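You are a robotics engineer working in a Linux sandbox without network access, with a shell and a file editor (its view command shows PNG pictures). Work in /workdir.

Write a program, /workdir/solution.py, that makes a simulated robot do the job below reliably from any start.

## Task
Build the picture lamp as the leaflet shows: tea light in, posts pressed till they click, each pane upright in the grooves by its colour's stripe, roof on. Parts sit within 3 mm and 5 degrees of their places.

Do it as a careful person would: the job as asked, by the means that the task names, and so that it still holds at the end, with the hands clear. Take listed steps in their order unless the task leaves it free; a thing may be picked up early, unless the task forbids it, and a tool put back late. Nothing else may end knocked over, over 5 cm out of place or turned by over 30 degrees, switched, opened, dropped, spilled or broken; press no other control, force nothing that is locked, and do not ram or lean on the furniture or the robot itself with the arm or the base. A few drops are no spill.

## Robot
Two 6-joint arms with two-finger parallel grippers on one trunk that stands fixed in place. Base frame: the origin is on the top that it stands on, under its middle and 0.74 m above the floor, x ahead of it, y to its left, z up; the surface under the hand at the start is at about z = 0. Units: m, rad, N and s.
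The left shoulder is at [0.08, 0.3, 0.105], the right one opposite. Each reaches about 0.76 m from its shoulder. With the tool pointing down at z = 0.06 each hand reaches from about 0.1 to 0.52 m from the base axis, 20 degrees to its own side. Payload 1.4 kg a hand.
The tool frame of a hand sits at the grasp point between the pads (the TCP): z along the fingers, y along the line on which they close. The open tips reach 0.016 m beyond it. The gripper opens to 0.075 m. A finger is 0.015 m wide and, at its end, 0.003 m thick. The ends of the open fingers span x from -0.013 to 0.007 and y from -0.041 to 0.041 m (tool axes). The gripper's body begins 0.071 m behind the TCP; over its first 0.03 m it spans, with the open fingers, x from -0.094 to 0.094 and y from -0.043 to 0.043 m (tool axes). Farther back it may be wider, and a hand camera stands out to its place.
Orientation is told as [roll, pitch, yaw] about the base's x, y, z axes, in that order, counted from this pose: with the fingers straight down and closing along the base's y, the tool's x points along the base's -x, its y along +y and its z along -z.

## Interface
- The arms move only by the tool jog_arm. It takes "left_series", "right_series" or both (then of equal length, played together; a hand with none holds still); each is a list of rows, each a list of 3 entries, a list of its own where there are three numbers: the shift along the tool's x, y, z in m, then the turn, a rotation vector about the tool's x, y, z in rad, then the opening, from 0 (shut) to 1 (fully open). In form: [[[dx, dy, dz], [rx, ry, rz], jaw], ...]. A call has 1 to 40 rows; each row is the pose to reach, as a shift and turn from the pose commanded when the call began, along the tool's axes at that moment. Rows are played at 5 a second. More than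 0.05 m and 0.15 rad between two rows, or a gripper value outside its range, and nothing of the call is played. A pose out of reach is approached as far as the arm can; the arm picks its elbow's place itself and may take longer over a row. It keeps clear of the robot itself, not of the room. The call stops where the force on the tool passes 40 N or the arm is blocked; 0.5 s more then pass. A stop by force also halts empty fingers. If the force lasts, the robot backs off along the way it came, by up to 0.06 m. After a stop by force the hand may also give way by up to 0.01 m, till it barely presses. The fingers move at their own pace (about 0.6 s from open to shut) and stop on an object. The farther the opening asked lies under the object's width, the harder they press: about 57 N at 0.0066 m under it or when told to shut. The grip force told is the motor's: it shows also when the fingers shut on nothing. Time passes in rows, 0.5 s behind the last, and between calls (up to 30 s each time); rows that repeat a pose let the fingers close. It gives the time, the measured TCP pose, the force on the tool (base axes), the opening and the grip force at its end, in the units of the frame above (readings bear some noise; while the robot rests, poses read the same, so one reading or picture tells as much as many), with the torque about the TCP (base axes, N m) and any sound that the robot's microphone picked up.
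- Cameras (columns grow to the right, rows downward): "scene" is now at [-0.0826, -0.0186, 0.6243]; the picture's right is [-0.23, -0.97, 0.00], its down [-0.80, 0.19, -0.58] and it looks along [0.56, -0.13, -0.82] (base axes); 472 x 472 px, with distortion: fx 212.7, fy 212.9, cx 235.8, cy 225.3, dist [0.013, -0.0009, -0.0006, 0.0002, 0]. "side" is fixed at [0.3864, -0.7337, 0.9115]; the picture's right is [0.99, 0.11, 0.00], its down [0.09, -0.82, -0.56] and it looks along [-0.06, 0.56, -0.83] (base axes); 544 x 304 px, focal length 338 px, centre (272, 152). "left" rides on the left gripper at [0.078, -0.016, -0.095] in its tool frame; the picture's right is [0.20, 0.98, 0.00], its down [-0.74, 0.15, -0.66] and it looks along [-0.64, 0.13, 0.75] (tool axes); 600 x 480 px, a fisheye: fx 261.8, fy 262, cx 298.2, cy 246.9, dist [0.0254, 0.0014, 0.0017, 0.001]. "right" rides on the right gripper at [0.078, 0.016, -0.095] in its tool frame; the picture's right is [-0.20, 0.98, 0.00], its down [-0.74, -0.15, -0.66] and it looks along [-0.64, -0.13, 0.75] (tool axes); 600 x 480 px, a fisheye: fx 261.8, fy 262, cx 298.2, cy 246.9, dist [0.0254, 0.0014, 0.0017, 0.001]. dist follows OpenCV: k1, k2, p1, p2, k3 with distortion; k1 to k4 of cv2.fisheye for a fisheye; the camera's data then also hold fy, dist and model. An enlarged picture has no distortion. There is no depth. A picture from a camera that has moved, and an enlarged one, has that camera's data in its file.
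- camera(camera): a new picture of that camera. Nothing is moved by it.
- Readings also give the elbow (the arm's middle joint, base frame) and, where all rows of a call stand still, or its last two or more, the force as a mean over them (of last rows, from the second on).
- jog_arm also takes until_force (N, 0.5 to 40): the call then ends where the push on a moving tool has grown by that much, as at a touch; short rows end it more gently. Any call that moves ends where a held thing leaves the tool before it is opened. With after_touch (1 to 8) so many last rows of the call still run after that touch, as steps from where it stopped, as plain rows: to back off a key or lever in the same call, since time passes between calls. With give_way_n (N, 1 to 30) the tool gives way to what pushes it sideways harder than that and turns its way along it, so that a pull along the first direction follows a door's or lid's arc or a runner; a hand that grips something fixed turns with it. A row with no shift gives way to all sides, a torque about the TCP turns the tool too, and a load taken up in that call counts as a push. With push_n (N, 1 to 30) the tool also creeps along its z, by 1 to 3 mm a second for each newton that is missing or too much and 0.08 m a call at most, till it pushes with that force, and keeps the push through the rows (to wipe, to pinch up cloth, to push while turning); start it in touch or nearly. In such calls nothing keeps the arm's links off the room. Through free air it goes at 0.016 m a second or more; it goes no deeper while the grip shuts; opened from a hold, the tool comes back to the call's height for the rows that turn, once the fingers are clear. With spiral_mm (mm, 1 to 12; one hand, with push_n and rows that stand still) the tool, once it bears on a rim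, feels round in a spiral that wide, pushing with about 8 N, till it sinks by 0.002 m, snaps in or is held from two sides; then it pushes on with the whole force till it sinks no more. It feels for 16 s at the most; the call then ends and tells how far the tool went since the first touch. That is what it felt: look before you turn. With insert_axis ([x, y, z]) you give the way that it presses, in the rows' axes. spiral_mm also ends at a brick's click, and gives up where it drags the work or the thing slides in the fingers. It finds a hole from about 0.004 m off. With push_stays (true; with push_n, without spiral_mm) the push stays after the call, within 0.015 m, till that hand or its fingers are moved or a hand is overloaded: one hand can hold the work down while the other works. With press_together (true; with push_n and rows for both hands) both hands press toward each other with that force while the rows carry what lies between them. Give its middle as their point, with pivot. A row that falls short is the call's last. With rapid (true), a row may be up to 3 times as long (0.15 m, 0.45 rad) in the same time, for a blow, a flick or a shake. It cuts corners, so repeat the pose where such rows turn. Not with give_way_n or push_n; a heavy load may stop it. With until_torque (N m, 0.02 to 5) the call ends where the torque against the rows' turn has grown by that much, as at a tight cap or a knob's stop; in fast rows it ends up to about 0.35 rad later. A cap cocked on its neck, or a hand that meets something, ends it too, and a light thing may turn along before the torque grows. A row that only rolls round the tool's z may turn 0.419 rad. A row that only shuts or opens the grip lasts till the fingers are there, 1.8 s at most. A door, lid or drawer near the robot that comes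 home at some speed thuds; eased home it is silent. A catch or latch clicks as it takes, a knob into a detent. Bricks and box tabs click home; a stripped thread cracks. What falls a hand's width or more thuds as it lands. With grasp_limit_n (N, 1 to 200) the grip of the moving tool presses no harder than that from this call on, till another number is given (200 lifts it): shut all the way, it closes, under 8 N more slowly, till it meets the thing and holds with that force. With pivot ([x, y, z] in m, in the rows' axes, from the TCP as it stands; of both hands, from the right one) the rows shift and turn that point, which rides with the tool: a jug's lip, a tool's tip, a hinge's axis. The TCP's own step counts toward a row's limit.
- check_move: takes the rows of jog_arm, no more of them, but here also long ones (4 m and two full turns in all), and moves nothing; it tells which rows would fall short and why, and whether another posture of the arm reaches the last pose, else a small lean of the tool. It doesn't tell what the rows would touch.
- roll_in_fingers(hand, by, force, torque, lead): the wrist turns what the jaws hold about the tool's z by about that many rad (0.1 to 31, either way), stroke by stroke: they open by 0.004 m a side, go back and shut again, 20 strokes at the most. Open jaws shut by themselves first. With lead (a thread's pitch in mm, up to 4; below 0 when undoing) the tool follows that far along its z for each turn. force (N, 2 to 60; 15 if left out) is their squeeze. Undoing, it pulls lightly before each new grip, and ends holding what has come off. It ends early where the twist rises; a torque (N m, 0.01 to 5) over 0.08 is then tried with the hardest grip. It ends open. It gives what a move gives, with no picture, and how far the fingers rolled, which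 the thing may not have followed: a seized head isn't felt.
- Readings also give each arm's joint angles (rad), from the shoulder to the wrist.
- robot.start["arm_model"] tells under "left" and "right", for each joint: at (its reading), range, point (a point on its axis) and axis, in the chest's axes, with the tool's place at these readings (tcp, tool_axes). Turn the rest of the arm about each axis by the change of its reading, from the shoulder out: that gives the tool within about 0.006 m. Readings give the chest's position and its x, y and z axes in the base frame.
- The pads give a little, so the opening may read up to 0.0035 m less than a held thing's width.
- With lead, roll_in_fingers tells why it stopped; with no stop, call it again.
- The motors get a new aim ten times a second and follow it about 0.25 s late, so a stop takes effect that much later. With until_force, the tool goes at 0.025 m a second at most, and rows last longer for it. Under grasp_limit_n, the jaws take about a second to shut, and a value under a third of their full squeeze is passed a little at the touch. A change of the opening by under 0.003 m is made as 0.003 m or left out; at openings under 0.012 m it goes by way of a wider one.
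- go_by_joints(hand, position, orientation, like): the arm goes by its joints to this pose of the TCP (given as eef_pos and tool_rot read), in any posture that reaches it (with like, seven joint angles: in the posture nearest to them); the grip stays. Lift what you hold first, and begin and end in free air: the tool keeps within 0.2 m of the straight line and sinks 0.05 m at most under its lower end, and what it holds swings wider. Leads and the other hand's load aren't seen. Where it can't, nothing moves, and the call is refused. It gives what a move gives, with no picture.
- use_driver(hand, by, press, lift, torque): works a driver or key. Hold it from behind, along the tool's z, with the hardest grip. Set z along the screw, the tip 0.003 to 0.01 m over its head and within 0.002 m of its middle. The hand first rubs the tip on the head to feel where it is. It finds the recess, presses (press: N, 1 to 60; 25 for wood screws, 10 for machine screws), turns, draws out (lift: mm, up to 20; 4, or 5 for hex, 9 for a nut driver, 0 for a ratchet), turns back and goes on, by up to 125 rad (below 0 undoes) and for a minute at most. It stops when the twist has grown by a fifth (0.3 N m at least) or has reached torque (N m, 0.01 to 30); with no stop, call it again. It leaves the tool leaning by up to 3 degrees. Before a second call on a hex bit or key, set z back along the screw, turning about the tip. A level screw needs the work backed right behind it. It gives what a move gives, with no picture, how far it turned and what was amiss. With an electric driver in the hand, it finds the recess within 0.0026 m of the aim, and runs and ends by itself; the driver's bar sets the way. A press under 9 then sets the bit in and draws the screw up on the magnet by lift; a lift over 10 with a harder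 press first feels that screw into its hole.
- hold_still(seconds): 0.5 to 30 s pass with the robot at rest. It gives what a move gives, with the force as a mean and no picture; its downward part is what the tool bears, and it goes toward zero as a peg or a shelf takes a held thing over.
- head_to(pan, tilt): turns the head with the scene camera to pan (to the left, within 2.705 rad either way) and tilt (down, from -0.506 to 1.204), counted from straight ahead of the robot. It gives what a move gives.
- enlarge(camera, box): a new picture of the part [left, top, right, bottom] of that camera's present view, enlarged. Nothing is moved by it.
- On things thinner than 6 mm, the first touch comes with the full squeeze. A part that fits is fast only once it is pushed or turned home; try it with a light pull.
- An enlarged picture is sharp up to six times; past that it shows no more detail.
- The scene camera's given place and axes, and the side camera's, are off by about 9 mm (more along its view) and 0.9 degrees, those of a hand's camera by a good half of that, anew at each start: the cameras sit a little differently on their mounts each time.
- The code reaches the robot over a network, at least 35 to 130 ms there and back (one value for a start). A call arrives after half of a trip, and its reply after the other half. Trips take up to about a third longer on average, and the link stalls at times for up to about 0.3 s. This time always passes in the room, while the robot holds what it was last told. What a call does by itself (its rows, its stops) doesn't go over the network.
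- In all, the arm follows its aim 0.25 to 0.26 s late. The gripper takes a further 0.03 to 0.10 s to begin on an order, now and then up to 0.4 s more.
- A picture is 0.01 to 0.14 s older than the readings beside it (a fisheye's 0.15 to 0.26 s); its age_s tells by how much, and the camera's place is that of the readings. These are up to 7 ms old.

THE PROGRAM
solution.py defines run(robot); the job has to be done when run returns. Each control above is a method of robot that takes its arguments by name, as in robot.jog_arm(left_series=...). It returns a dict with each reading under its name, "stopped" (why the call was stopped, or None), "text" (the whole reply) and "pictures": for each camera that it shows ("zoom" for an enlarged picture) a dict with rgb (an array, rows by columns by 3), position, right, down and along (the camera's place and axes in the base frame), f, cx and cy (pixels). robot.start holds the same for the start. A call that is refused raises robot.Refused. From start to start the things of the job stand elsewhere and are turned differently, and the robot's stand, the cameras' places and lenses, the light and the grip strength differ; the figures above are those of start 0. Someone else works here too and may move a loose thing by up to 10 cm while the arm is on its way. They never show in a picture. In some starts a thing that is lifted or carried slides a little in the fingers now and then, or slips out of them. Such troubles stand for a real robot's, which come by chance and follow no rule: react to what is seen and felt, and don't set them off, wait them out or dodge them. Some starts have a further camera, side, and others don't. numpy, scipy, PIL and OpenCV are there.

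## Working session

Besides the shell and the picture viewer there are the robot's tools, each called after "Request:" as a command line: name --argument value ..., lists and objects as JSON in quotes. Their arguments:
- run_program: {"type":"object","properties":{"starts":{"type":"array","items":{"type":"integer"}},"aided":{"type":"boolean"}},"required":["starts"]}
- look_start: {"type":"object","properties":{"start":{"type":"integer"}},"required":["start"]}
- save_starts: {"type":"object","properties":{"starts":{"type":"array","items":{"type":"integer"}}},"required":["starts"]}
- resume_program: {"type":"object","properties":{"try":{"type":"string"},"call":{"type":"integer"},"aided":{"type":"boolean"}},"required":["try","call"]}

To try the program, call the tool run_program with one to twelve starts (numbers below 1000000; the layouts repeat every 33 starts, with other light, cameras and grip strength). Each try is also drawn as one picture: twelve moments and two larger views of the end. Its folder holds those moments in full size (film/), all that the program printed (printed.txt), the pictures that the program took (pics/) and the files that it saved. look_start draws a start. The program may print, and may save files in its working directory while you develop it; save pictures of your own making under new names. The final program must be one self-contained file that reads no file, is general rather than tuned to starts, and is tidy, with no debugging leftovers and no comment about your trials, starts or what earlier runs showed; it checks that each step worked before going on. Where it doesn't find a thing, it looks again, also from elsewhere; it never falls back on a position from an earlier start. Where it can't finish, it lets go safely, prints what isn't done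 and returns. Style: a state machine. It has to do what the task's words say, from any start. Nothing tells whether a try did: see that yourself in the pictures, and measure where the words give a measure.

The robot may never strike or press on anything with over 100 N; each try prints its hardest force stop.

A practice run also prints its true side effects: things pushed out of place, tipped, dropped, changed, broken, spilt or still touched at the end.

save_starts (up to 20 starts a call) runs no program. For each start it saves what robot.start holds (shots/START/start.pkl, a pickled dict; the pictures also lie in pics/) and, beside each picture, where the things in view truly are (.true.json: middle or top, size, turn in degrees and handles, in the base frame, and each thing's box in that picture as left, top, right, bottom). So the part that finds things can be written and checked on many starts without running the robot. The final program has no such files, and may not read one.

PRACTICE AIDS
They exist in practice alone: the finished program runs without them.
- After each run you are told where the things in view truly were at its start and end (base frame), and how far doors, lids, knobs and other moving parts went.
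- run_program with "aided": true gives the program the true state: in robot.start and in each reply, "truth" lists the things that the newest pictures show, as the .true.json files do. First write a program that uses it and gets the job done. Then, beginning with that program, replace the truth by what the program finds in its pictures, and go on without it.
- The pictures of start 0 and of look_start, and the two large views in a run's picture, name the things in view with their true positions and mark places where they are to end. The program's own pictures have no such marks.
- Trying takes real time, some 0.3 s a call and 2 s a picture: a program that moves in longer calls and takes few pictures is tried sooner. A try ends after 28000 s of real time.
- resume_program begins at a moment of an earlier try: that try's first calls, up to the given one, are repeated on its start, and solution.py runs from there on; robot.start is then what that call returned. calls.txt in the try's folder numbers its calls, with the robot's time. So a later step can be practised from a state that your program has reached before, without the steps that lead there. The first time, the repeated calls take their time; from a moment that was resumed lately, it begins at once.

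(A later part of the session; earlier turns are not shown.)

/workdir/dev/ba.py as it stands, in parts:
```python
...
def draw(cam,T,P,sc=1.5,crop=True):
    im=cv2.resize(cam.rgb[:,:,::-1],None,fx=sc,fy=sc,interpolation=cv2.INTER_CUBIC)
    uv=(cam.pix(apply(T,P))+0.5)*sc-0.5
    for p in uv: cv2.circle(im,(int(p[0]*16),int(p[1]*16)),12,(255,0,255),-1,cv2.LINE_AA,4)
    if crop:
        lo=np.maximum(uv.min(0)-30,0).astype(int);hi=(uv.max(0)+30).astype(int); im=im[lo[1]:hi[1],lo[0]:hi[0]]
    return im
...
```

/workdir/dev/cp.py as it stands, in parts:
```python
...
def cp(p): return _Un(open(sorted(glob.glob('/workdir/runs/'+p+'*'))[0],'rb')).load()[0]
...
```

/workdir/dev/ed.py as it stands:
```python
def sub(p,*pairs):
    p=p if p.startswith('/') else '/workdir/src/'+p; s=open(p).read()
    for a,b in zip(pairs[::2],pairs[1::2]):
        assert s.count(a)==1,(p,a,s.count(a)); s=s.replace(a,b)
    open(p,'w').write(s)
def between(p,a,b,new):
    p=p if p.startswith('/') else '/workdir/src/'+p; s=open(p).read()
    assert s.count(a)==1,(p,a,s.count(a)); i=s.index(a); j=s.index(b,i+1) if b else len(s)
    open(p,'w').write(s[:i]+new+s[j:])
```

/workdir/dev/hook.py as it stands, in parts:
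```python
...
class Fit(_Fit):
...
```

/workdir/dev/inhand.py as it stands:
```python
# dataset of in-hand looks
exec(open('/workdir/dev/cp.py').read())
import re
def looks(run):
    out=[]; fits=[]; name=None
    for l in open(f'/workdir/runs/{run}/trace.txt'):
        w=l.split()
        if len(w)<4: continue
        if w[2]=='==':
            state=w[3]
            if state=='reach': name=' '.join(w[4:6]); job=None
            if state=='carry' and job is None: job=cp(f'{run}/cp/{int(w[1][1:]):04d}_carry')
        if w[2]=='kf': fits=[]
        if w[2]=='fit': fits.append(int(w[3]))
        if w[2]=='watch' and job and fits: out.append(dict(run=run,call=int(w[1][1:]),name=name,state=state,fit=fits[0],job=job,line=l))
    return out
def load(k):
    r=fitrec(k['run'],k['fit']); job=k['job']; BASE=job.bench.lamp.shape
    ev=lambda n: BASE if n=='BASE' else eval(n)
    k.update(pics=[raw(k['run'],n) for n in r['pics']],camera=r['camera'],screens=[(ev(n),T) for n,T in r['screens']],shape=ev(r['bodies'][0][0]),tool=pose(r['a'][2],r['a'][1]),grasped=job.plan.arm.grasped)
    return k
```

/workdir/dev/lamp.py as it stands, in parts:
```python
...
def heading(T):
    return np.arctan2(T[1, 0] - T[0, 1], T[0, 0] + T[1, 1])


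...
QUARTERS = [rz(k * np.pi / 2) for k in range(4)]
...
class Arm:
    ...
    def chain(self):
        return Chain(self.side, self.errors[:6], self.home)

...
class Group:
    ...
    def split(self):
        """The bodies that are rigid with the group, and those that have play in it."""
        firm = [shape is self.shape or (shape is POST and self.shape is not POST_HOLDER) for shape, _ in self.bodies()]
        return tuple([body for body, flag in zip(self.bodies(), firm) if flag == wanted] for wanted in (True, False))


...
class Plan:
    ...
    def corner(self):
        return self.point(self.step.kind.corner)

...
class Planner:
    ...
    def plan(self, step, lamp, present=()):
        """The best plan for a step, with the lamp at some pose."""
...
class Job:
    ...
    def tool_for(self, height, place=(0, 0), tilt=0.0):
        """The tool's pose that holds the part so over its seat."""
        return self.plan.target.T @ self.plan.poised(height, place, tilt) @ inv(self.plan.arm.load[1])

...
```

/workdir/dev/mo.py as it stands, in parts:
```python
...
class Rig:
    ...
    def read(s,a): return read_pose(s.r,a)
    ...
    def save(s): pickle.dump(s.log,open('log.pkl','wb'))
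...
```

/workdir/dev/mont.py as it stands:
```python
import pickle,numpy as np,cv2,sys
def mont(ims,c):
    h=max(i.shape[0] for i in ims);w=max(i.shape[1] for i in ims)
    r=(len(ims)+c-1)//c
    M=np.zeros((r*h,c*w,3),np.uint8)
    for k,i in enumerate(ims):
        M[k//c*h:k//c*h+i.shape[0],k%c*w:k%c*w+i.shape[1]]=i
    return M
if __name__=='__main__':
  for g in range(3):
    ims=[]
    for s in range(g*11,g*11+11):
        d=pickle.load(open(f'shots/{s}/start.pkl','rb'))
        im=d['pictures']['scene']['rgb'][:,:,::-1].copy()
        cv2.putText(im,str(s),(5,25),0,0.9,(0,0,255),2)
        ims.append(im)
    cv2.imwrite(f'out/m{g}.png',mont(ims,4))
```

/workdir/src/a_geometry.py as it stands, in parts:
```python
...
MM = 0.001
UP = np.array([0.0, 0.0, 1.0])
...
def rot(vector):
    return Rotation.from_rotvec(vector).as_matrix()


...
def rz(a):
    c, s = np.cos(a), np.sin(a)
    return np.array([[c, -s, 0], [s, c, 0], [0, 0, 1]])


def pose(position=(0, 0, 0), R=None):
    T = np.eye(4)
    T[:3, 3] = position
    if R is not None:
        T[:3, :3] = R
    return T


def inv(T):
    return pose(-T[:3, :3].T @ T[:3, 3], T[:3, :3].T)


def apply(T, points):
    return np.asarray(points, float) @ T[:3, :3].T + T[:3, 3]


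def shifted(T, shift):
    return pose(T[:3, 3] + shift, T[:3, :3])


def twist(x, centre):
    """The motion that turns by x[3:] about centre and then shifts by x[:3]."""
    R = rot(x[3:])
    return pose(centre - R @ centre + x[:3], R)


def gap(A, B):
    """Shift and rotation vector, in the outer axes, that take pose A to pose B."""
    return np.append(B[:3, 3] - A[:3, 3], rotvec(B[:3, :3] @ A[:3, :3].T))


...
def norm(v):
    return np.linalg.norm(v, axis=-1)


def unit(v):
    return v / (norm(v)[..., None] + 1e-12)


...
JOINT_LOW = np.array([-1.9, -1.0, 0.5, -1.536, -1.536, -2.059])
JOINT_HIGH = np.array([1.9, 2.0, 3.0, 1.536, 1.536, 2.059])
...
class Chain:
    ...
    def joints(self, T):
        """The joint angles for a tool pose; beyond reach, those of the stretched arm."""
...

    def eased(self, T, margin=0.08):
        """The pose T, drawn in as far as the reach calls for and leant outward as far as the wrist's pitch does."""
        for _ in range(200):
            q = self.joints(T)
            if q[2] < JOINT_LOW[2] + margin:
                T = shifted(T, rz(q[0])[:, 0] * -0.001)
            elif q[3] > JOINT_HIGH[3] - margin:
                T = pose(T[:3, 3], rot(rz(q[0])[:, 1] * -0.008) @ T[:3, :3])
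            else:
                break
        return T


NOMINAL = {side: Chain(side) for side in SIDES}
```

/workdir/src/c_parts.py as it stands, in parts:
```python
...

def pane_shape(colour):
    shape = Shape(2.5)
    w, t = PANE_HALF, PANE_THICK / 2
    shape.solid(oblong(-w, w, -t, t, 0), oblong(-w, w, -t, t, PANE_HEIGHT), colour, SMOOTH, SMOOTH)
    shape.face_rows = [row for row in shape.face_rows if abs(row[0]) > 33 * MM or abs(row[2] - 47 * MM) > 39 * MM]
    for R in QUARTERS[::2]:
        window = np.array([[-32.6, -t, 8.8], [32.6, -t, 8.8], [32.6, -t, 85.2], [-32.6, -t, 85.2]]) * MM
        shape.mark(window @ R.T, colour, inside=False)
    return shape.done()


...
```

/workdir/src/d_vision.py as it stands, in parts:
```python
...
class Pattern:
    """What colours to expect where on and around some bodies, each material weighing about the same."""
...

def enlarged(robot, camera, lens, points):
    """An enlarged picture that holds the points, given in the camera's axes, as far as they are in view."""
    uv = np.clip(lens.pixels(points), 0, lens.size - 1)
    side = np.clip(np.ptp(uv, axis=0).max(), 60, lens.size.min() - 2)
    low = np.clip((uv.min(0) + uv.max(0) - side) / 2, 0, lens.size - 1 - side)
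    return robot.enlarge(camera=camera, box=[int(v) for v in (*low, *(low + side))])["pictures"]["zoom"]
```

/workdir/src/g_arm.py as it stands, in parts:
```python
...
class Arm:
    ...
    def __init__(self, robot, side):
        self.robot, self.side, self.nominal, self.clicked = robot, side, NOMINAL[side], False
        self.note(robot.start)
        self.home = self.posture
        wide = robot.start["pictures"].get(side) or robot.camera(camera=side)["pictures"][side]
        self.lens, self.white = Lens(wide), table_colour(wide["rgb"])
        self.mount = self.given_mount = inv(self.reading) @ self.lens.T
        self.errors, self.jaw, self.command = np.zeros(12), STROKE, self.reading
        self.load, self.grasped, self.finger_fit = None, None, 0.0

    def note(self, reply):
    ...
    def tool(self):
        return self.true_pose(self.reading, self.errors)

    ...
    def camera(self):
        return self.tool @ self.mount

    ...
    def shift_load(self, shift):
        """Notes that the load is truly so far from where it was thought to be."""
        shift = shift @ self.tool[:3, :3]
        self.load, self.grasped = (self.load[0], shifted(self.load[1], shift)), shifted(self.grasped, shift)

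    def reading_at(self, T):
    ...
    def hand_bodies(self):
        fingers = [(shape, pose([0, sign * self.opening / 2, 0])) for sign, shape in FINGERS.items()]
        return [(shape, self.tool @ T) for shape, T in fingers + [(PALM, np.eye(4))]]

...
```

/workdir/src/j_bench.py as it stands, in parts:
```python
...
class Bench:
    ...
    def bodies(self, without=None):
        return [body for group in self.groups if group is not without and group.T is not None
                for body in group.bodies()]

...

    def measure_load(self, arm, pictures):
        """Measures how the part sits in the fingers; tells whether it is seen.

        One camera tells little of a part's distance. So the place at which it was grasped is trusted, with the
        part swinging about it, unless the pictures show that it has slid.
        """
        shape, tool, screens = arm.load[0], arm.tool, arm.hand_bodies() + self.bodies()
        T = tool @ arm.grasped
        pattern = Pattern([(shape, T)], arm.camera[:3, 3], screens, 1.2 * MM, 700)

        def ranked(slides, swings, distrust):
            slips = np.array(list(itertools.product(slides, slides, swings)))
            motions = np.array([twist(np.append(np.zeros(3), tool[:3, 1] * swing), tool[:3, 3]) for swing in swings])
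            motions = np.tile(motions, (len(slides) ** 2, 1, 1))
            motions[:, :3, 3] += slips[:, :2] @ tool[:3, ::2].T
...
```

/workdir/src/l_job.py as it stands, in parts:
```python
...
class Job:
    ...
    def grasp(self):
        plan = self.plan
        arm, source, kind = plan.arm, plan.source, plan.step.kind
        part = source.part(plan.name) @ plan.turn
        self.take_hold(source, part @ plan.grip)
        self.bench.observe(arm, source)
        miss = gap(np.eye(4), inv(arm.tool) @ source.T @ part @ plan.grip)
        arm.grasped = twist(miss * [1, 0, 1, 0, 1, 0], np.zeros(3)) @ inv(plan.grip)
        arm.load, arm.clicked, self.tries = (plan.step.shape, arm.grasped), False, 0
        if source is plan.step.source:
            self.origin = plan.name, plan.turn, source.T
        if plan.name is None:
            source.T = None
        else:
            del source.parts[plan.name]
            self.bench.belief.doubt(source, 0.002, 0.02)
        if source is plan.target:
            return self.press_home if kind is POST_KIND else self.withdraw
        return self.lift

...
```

View /workdir/out/a.png

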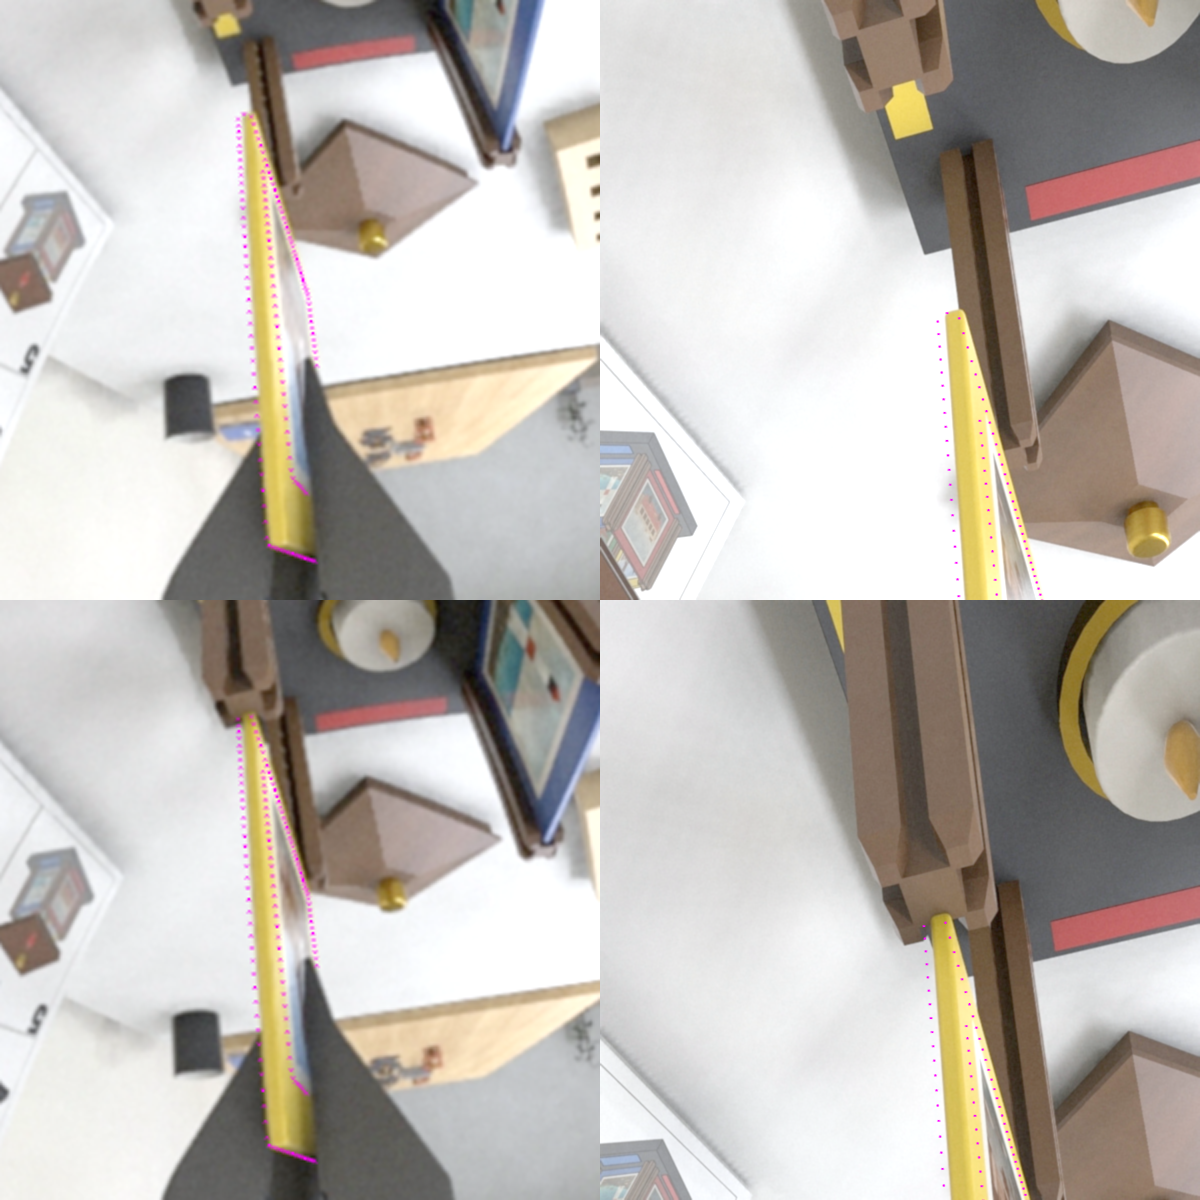

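```bash
cd /workdir
cat > /tmp/e.py <<'E'
exec(open('/workdir/dev/ed.py').read())
sub('c_parts.py','''    for R in QUARTERS[::2]:
        window =''','''    shape.edge_rows += [[row[0], y * MM, *row[2:]] for row in shape.edge_rows if abs(row[4]) > 0.9
                        for y in np.linspace(-0.8, 0.8, 14)]
    for R in QUARTERS[::2]:
        window =''','''def pane_shape(colour):
''','''def pane_shape(colour):
    """A pane is mostly seen edge-on, where its short edges tell the most; so these get many points."""
''')
between('a_geometry.py','    def eased(','NOMINAL =','''    def eased(self, T, margin=0.08):
        """The pose T, leant outward as far as the arm's reach and the wrist's pitch call for."""
        for _ in range(200):
            q = self.joints(T)
            if q[2] > JOINT_LOW[2] + margin and q[3] < JOINT_HIGH[3] - margin:
                break
            T = pose(T[:3, 3], rot(rz(q[0])[:, 1] * -0.005) @ T[:3, :3])
        return T


''')
between('j_bench.py','    def measure_load(',None,'''    def measure_load(self, arm, pictures):
        """Measures how the part sits in the fingers; tells whether it is seen."""
        support, seat = fit_held(pictures, arm.camera, arm.tool, *arm.load, arm.hand_bodies() + self.bodies())
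        if support > 0.45:
            arm.load = arm.load[0], seat
        return support > 0.45
''')
sub('d_vision.py','''def enlarged(''','''def fit_held(pictures, camera, tool, shape, seat, screens):
    """How a part sits in the fingers, as support and pose in the tool's frame, from how it sat before.

    One camera tells little of a part's distance. So the part is taken to have only swung between the pads,
    unless it clearly fits better after sliding down, or, failing that, sideways too.
    """
    middle, hinge = tool[:3, 3], tool[:3, 1]
    aside = unit(np.cross(hinge, UP))
    axes = np.column_stack([aside, hinge, np.cross(aside, hinge)])

    def fitted(start, slide, swing):
        fit = Fit(pictures, camera, [(shape, start)], [1e-6, 0.001, slide, 0.012, swing, 0.012], screens,
                  (2.5, 1.5, 1, 0.6, 0.4), axes, middle)
        return fit.support * (fit.count > 40), fit.motion @ start

    def ranked(sideways, slides):
        slips = np.array(list(itertools.product(sideways, slides, np.linspace(-0.42, 0.42, 71))))
        motions = np.tile([twist(np.append(np.zeros(3), hinge * swing), middle) for swing in slips[:71, 2]],
                          (len(slips) // 71, 1, 1))
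        motions[:, :3, 3] += slips[:, :2] @ axes[:, ::2].T
        scores = np.mean([pattern.scores(picture, camera, motions) for picture in pictures], 0)
        order = np.argsort(norm(slips * [2, 1, 0.1]) - scores)
        while len(order):
            yield motions[order[0]] @ still
            order = order[norm((slips[order] - slips[order[0]]) / [0.004, 0.004, 0.05]) > 1]

    still = fitted(tool @ seat, 1e-6, 1e-5)[1]
    support, T = fitted(still, 1e-6, 0.01)
    pattern = Pattern([(shape, still)], camera[:3, 3], screens, 1.2 * MM, 700)
    slides = np.arange(-24, 7, 1.5) * MM
    for *ranges, count, good, gain in (([0], [0], 1, 1, 0.03), ([0], slides, 3, 1, 0.06),
                                       (np.arange(-9, 10, 3) * MM, slides, 4, 0.65, 0.08)):
        if support < min(good, 1 - gain) and len(pattern.points):
            starts = itertools.islice(ranked(*ranges), count)
            best = max((fitted(start, 0.002 if count > 1 else 1e-6, 0.02) for start in starts), key=lambda fit: fit[0])
            if best[0] > support + gain:
                support, T = best
    return support, inv(tool) @ T


def enlarged(''')
sub('g_arm.py','''        self.load, self.grasped, self.finger_fit = None, None, 0.0
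''','''        self.load, self.finger_fit = None, 0.0
''','''        shift = shift @ self.tool[:3, :3]
        self.load, self.grasped = (self.load[0], shifted(self.load[1], shift)), shifted(self.grasped, shift)
''','''        self.load = self.load[0], shifted(self.load[1], shift @ self.tool[:3, :3])
''')
sub('l_job.py','''        arm.grasped = twist(miss * [1, 0, 1, 0, 1, 0], np.zeros(3)) @ inv(plan.grip)
        arm.load, arm.clicked, self.tries = (plan.step.shape, arm.grasped), False, 0
''','''        arm.load = plan.step.shape, twist(miss * [1, 0, 1, 0, 1, 0], np.zeros(3)) @ inv(plan.grip)
        arm.clicked, self.tries = False, 0
''')
sub('/workdir/dev/inhand.py','grasped=job.plan.arm.grasped','grasped=job.plan.arm.load[1]')
E
python3 /tmp/e.py && python3 dev/build.py dev/hook.py && cat > dev/slip_test.py <<'E'
exec(open('/workdir/dev/inhand.py').read())
import time
def desc(k,seat):
    g=gap(np.eye(4),seat@inv(k['grasped'])); R=k['grasped'][:3,:3]; d=g[:3]@R*1000
    return d[0],d[1],-d[2],np.degrees(g[4])
if __name__=='__main__':
  rng=np.random.default_rng(0); res=collections.defaultdict(list)
  for run in sorted(glob.glob('/workdir/runs/'+sys.argv[1])):
    run=run.split('/')[-1]; last=None
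    for k in looks(run):
        if k['state']!='carry' or k['job'] is last: continue
        last=k['job']; load(k); kind=k['name'].split()[-1 if 'pane' in k['name'] else 0]
        f=lambda seat: fit_held(k['pics'],k['camera'],k['tool'],k['shape'],seat,k['screens'])
        t=time.time(); sup,seat=f(k['grasped']); t=time.time()-t; d=desc(k,seat); res[kind+' plain'].append((sup,*d,t))
        if abs(d[0])>.3 or abs(d[2])>.3 or abs(d[3])>1.2: print(run,k['call'],k['name'],'%.2f'%sup,np.round(d,1))
        c=k['job'].plan.corner
        for lab,sx,sw in (('down',0,.04),('any',3,.1)):
            s=rng.uniform(2,8 if kind in('tea','roof') else 12); x=rng.normal()*sx; w=rng.normal()*sw
            slip=twist(np.append(seat[:3,:3]@[x*MM,0,-s*MM],[0,w,0]),np.zeros(3))
            start=twist(gap(np.eye(4),seat@inv(k['grasped']))*[1,0,1,0,1,0],np.zeros(3))@k['grasped']
            s2,got=f(inv(slip)@start); e=(apply(inv(seat)@got,c)-c)*1000
            res[kind+' '+lab].append((abs(e[0]),abs(e[1]),abs(e[2]),abs(np.degrees(gap(seat,got)[4]))))
  for n,v in sorted(res.items()):
    v=np.array(v)
    if 'plain' in n: print(n,len(v),'support min/median',v[:,0].min().round(2),np.median(v[:,0]).round(2),'median',np.median(v[:,1:],0),'mad',1.48*np.median(abs(v[:,1:5]-np.median(v[:,1:5],0)),0))
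    else: print(n,'median',np.median(v,0),'p90',np.percentile(v,90,0),'max',v.max(0))
E
time python3 dev/slip_test.py '030_*'
```

```text
030_start100 342 yellow pane 0.80 [-0.9  0.4  7.  -2.5]
030_start122 238 yellow pane 0.96 [ 0.1  0.1 -0.5 -0.2]
030_start130 243 blue pane 0.92 [ 0.1 -0.1 -0.5  0.2]
030_start132 468 red pane 0.95 [ 0.1 -0.4 -0.3  0.2]
030_start140 81 post 1 0.89 [ 0.  -0.1  3.7 -1.2]
030_start140 313 yellow pane 0.86 [ 0.1 -0.4 -0.4 -0.6]
030_start140 506 red pane 0.84 [-0.7 -0.1  6.3 -1.3]
030_start146 260 red pane 0.99 [ 0.1 -0.4 -1.3 -1. ]
030_start146 315 blue pane 0.81 [-0.  -0.4  0.   1.4]
pane any median [0.84 0.27 1.18 1.17] p90 [4.22 0.76 5.45 4.55] max [23.21  5.16 16.72 13.17]
pane down median [0.38 0.06 0.58 0.81] p90 [3.73 0.76 5.71 3.62] max [6.41 1.31 8.26 4.94]
pane plain 22 support min/median 0.8 0.9 median [ 0.   -0.08 -0.   -0.54  0.21] mad [0.   0.29 0.   0.46]
post any median [1.79 0.15 2.37 1.76] p90 [3.89 0.45 4.33 4.21] max [ 7.78  1.35 10.28  7.22]
post down median [0.96 0.09 1.18 0.61] p90 [3.04 0.48 4.11 2.01] max [4.81 0.55 6.6  3.31]
post plain 24 support min/median 0.74 0.86 median [-0.   -0.05  0.   -0.06  0.41] mad [0.   0.16 0.   0.22]
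roof any median [0.5  0.27 0.11 0.17] p90 [1.73 0.58 0.51 0.28] max [2.08 0.61 0.67 0.28]
roof down median [0.19 0.07 0.2  0.07] p90 [0.77 0.37 0.58 0.19] max [0.96 0.48 0.68 0.24]
roof plain 4 support min/median 0.85 0.87 median [ 0.04  0.04 -0.   -0.01  0.45] mad [0.06 0.14 0.   0.06]
tea any median [0.89 0.22 1.21 1.74] p90 [ 2.23  0.66  6.48 11.86] max [ 3.01  0.71  8.21 15.49]
tea down median [0.6  0.15 0.18 2.41] p90 [0.87 0.24 0.24 3.6 ] max [0.96 0.27 0.29 4.36]
tea plain 6 support min/median 0.87 0.9 median [-0.    0.04  0.    0.43  0.29] mad [0.   0.22 0.   0.13]
real	0m58.798s
user	0m56.841s
sys	0m1.919s
```

```bash
cd /workdir && cat > /tmp/a.py <<'E'
exec(open('/workdir/dev/inhand.py').read())
ims=[]
for run,calls in (('030_start140',(81,313,506)),('030_start146',(None,))):
  L=[k for k in looks(run) if k['state']=='carry']
  for k in L if calls[0] else L[:2]+L[-1:]:
    if k['call'] in calls or not calls[0]:
        load(k); T=k['tool']@k['grasped']
        w=draw(k['pics'][0],k['camera'],[(k['shape'],T)],k['screens']); ims.append(cv2.resize(w[30:370,130:470],(600,600),interpolation=cv2.INTER_CUBIC))
save(ims,3)
E
python3 /tmp/a.py; grep -v "   jog\|  fit\|  kf" runs/030_start140/trace.txt | cut -c1-170 | awk '$2>="c081" && $2<="c125"' | grep "watch\|withd"
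```

```text
   99 c081 watch [-4.4  1.9 51.7] rot [-0.3  1.3  0.8] F [1.3 2.  1. ] lag [-0.5 -2.8  1.9] inhand [  3.1   0.0   0.0 |  0.1  1.0  0.1] open 15.1
  102 c084 watch [-1.7 -1.2 16.4] rot [-0.5  0.8  0.2] F [6.4 6.4 2.9] lag [ 0.6 -0.9  2.5] inhand [  3.3   0.1  -0.1 |  0.1  1.2  0.2] open 15.1
  104 c087 watch [-0.7 -1.4 13.1] rot [-0.3  0.3 -0.1] F [4.8 4.8 3.4] lag [ 0.6  0.1 -0.1] inhand [  3.5   0.1  -0.3 | -0.0  1.3  0.2] open 15.1
  105 c090 watch [-0.6 -1.5 12.8] rot [-0.  -0.  -0.1] F [4.9 4.3 6. ] lag [-0.2  1.6 -0.4] inhand [  3.5   0.2  -0.2 | -0.0  1.3  0.2] open 15.1
  107 c093 watch [-1.4 -1.5 12.9] rot [ 0.   0.4 -0.2] F [5.4 5.7 6.5] lag [ 0.2  1.4 -0.7] inhand [  4.2   0.1  -0.7 |  0.0  1.8  0.3] open 15.1
  108 c096 watch [ 0.8  0.3 13.2] rot [ 0.1 -0.6 -0. ] F [0.2 0.3 1.7] lag [ 0.1 -0.6 -1. ] inhand [  3.3   0.1  -0.1 |  0.0  1.1  0.2] open 15.1
  110 c099 watch [ 1.3  0.6 12.9] rot [ 0.1 -0.7  0. ] F [-4.5 -5.7 -0.8] lag [-0.6 -0.4 -0.9] inhand [  3.2   0.1  -0.1 |  0.0  1.1  0.2] open 15.1
  112 c102 watch [ 1.2  0.6 13. ] rot [ 0.  -0.4 -0. ] F [-5.  -5.9 -1.1] lag [-1.3 -0.2 -1.2] inhand [  3.4   0.1  -0.2 |  0.0  1.2  0.2] open 15.1
  113 c105 watch [ 1.2  0.6 12.8] rot [ 0.1 -0.5 -0. ] F [1.7 3.2 9.8] lag [-1.2  0.1 -4.5] inhand [  3.5   0.1  -0.2 |  0.1  1.3  0.2] open 15.1
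  113 c105 == withdraw
  115 c108 watch [ 5.1  3.1 15.5] rot [ 0.3 -0.6 -0. ] F [-6.2 -6.4 -2.6] lag [-2.1 -2.3  0.9] inhand [  3.2   0.0   2.2 |  0.0  1.3  0.3] open 15.1
  117 c111 watch [ 1.1  0.4 12.7] rot [ 0.2 -0.2  0.1] F [-3.7 -3.9 -2.1] lag [-1.2 -0.3 -0.5] inhand [  3.0   0.1   2.3 | -0.1  1.2  0.2] open 15.1
  118 c114 watch [-0.5 -0.4 11.5] rot [ 0.   0.2 -0.2] F [-4.1 -4.8 -3.7] lag [ 0.4 -0.1  0.6] inhand [  3.3   0.1   2.2 | -0.0  1.4  0.2] open 15.1
  120 c117 watch [-0.2 -0.1  6.7] rot [-0.2 -0.6 -0. ] F [2.9 2.  1.9] lag [ 0.5 -0.1  0.8] inhand [  2.0  -0.1   2.9 | -0.1  0.5  0.1] open 15.1
  123 c121 watch [ 0.5 -0.2  4.3] rot [-0.3 -0.4 -0.1] F [0.9 1.4 0.7] lag [-0.3  0.2  1.4] inhand [  1.7  -0.2   3.2 | -0.0  0.3  0.0] open 15.1
  126 c125 watch [0.2 0.1 3.3] rot [-0.2 -0.2 -0.1] F [-4.7 -4.  -2.7] lag [-0.6  0.9  0.8] inhand [  2.1  -0.1   2.9 | -0.1  0.6  0.1] open 15.1
```

View /workdir/out/a.png

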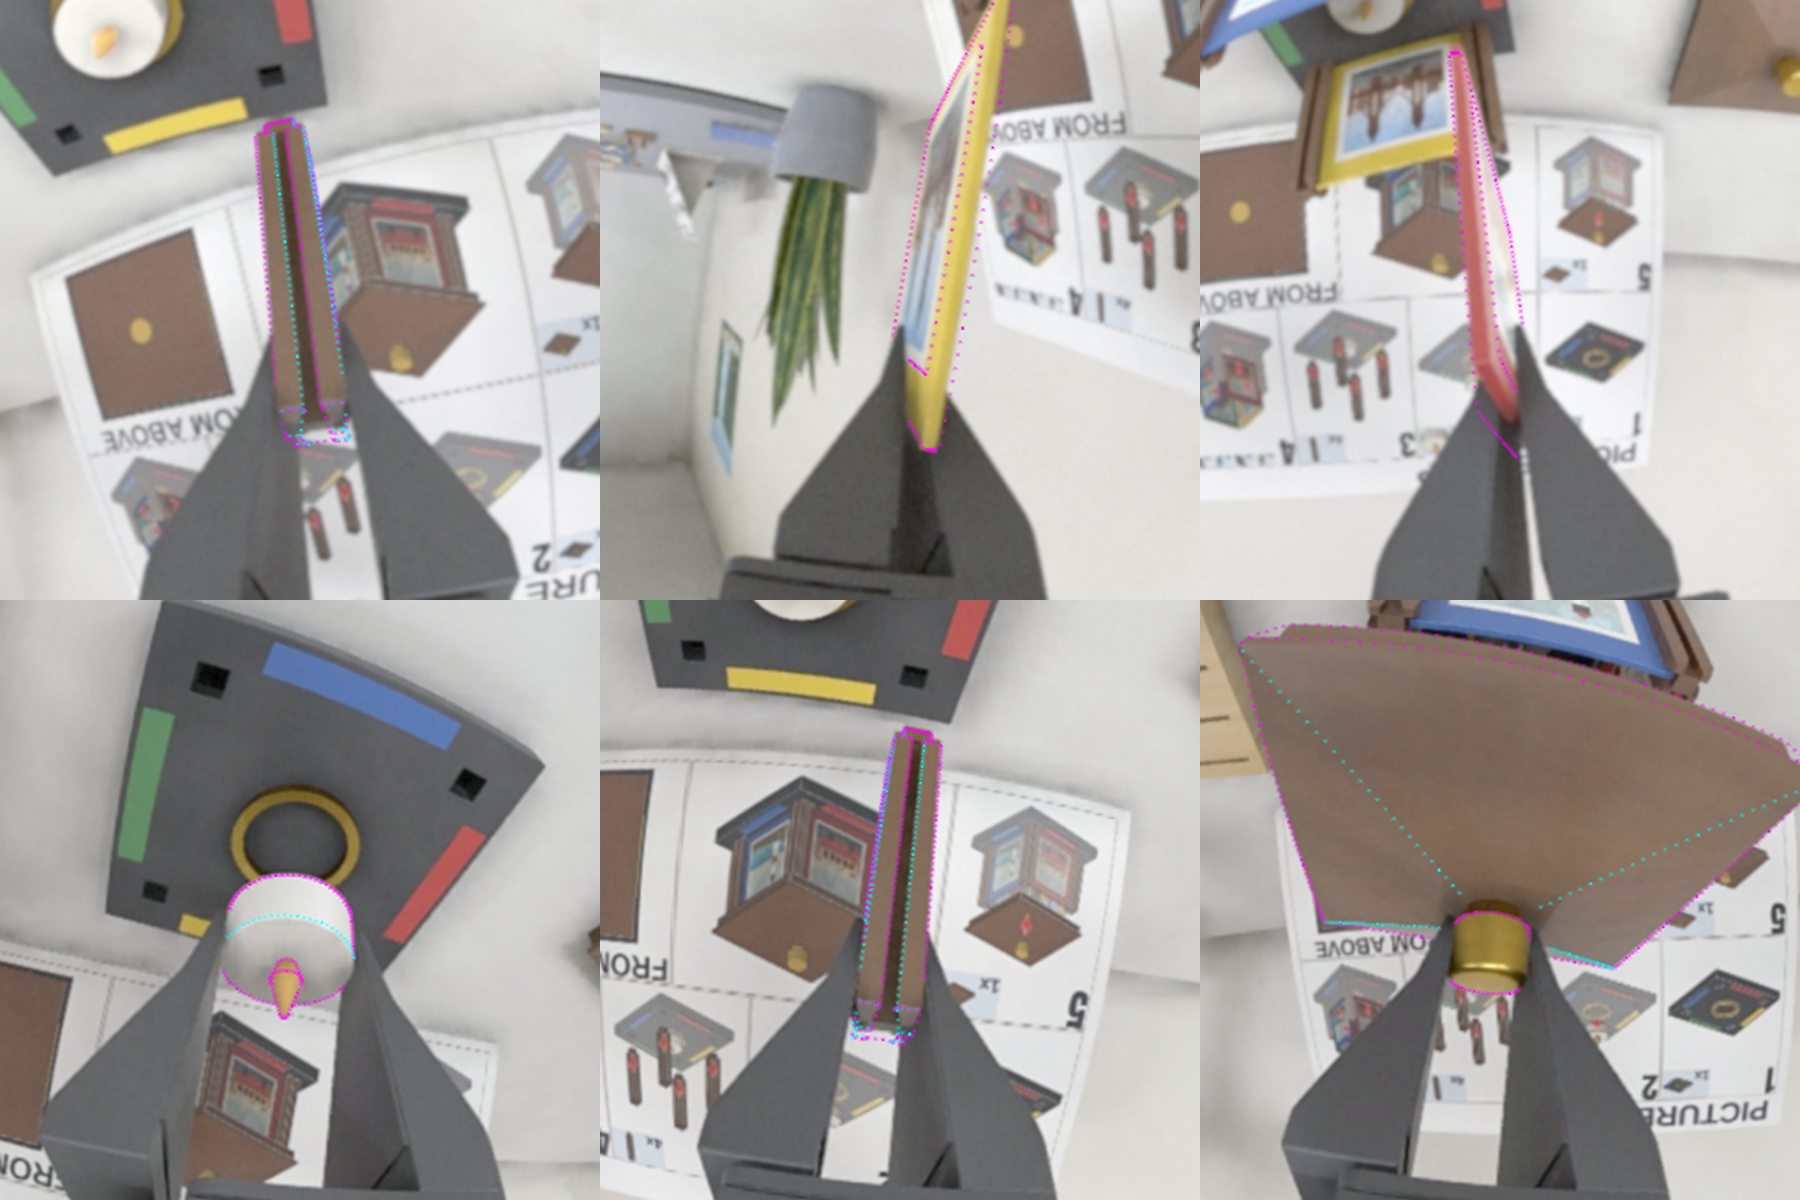

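```bash
cd /workdir
grep -v "  fit\|  kf\|find pic" runs/030_start100/trace.txt | cut -c1-200 | awk '($2>="c510" && $2<="c560") || ($2>="c801" && $2<="c824")' | head -60
```

```text
  509 c510 !! SETBACK Setback('the yellow pane does not go in')
  509 c510 == recover
  511 c511 == survey
  516 c519 == rethink
  516 c519 == put_back
  516 c519 == carry
  535 c522 watch [ 4.5  0.4 58.3] rot [  9.4  -0.5 166.7] F [-1.8  1.1  2.1] lag [ 2.8 -0.6 -1.4] inhand [  9.2   0.5   6.3 | -0.5  4.5  0.1] open 2.0
  535 c522 == line_up
  538 c525 watch [ 0.2 -1.6 28.2] rot [  8.3  -1.9 166.4] F [-0.6  0.8  1.4] lag [-0.6 -0.   0.2] inhand [  9.5   0.4   6.1 | -0.4  4.8  0.1] open 2.0
  539 c528 watch [ 1.6  0.1 21.8] rot [  8.9  -1.4 166. ] F [ 0.6  0.5 -0.8] lag [ 0.1 -0.5 -0.4] inhand [  9.6   0.4   6.0 | -0.4  4.8 -0.1] open 2.0
  539 c528 == enter
  542 c532 watch [ 4.9  0.2 17.3] rot [ 10.4  -1.1 165.6] F [ 0.1 -0.6  7.8] lag [ 1.6 -0.4 -2.9] inhand [  9.1   0.2   6.3 | -0.3  4.5 -0.1] open 2.0
  545 c536 watch [ 4.4 -0.  17.3] rot [ 11.6  -0.8 165.3] F [ 1.9  0.4 11.4] lag [ 5.6 -1.3 -5.9] inhand [  9.2   0.1   6.3 | -0.3  4.5 -0.2] open 2.0
  548 c540 watch [ 3.3 -0.8 15.7] rot [ -5.    0.6 165.6] F [1.3 0.3 9.6] lag [ 7.7 -2.9 -7.4] inhand [ 17.1   0.0   0.5 | -0.3 10.8 -0.2] open 2.0
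  548 c540 == withdraw
  552 c544 watch [10.2  1.1 26.4] rot [ -1.2   0.6 165.2] F [ 2.3  1.2 -2.4] lag [ 1.7  0.3 -0.6] inhand [ 14.7   0.1   2.4 | -0.3  8.8 -0.1] open 2.0
  552 c544 == line_up
  554 c547 watch [-8.4 -0.5 24.5] rot [  2.5   0.2 165.6] F [-0.1  0.9  1.3] lag [-1.1 -0.8  0.9] inhand [ 20.0   1.1  -4.1 | -0.5 12.9  0.5] open 2.0
  557 c550 watch [-0.1  0.9 21. ] rot [  8.5  -0.5 165.7] F [-1.6  0.1  1.8] lag [-0.9  0.5  0.4] inhand [ 20.0   1.1  -4.2 | -0.5 13.0  0.5] open 2.0
  559 c553 watch [ 1.7  0.8 21. ] rot [  9.3  -0.7 165.9] F [-2.3  0.4  2.5] lag [-0.2 -0.4  0.1] inhand [ 20.0   1.1  -4.1 | -0.5 12.9  0.5] open 2.0
  559 c553 == enter
  563 c558 watch [ 8.7  2.2 18.8] rot [ 11.3  -0.7 165.3] F [-0.1 -1.   8.3] lag [ 4.4 -0.1 -6. ] inhand [ 20.0   1.0  -4.2 | -0.5 13.0  0.5] open 2.0
  563 c558 == withdraw
  762 c801 !! SETBACK Setback('the yellow pane does not go in')
  762 c801 == recover
  763 c802 == survey
  769 c810 == rethink
  769 c810 == put_back
  769 c810 == carry
  789 c811 !! SETBACK Setback('the right arm fell short: out of reach')
  789 c811 == recover
  796 c815 == survey
  804 c823 == rethink
  804 c823 == put_back
  804 c823 == carry
  827 c824 !! SETBACK Setback('the right arm fell short: out of reach')
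  827 c824 == recover
```

```bash
cd /workdir && cat > /tmp/a.py <<'E'
exec(open('/workdir/dev/cp.py').read())
j=cp('030_start100/cp/0810_carry'); p=j.plan; a=p.arm; k=p.step.kind
T=j.tool_for(p.entry+40,k.inset,k.tilt); print(a.posture,a.chain.joints(T),a.chain.joints(a.chain.eased(T)),np.degrees(heading(p.target.T)),np.degrees(heading(j.origin[2])),j.origin[0],p.target.parts.keys())
j=cp('030_start100/cp/0811_rec'); a=j.plan.arm; print(a.posture,a.nominal.joints(a.command),a.force)
E
python3 /tmp/a.py; sed -n 70,111p src/f_room.py; grep "find pic" runs/030_start100/trace.txt | awk '$2=="c810"' | cut -c1-150;  grep "kf right pane" runs/030_start100/trace.txt | awk 'NR%6==0' | sed 's/off.*at/at/' | cut -c1-150
```

```text
[ 0.01 -0.6   1.6   0.62  0.01 -0.01] [ 0.88  0.4   1.39  1.96 -0.15 -2.93] [ 0.88 -0.08  1.86  1.45 -0.15 -2.93] -144.6448116722537 -144.80938894897068 1 dict_keys([2, 3])
[ 0.88 -0.08  1.85  1.42 -0.15 -2.07] [ 0.88 -0.08  1.86  1.45 -0.15 -2.05] [2.  0.4 1.9]

def find_way(chain, start, goal, room, hand, margin=0.035):
    """Joint angles that lead from start to goal with room to spare, or None.

    Close to either end, no more room is asked for than there is at that end.
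    """
    def spare(q):
        return room.spare(chain.side, chain.forward(q), hand)

    def free(q):
        return spare(q) > min(margin, *(there + 0.04 * norm(q - end) for end, there in ends))

    def joined(a, b):
        return all(free(a + (b - a) * t) for t in np.linspace(0, 1, int(norm(b - a) / 0.04) + 2)[:0:-1])

    def climb(tree, index):
        return [] if index is None else climb(tree, tree[index][1]) + [tree[index][0]]

    ends = [(q, spare(q) - 0.002) for q in (start, goal)]
    if joined(start, goal):
        return [start, goal]
    rng, trees, way = np.random.default_rng(0), [[(start, None)], [(goal, None)]], None
    for attempt in range(1500):
        grown, other = trees[attempt % 2], trees[1 - attempt % 2]
        aim = start + (goal - start) * rng.random() + rng.normal(size=6) * (0.25 + attempt / 500)
        aim = np.clip(aim, JOINT_LOW + 0.1, JOINT_HIGH - 0.1)
        parent = int(np.argmin([norm(q - aim) for q, _ in grown]))
        q = grown[parent][0] + unit(aim - grown[parent][0]) * min(0.4, norm(aim - grown[parent][0]))
        if joined(grown[parent][0], q):
            grown.append((q, parent))
            meet = int(np.argmin([norm(node - q) for node, _ in other]))
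            if joined(q, other[meet][0]):
                way = (climb(grown, len(grown) - 1) + climb(other, meet)[::-1])[::-1 if attempt % 2 else 1]
                break
    if way is None:
        return None
    for _ in range(12):
        way = way[:1] + [q for a, b in itertools.pairwise(way) for q in ([(a + b) / 2, b] if norm(b - a) > 0.5 else [b])]
        first, last = sorted(rng.choice(len(way), 2, replace=False))
        if joined(way[first], way[last]):
            way = way[:first + 1] + way[last:]
    return way
  769 c810 find pic 418 [140. 140.  22.] 0.07 [ 653.5 -806.5    4.6] -50
  769 c810 find pic 418 [189.6  59.6  29.8] 0.84 [339.8 351.5   5.1] 72
  769 c810 find pic 418 [109.8 159.8  23.9] 0.72 [ 207.5 -105.6   -2.2] -146
  769 c810 find pic 418 [132.  132.   55.2] 0.75 [489.1 206.2  -3.9] -82
  769 c810 find pic 418 [102.   50.4  89.3] 0.73 [ 398.3 -216.4    6.4] -133
  370 c338    kf right pane holder chi 1.5 at [ 229.2 -108. ] -145.2
  548 c540    kf right pane holder chi 1.2 at [ 229.7 -108.6] -145.0
  565 c561    kf right pane holder chi 8.0 at [ 230.  -108.6] -145.1
  579 c582    kf right pane holder chi 2.3 at [ 229.7 -108.9] -145.0
```

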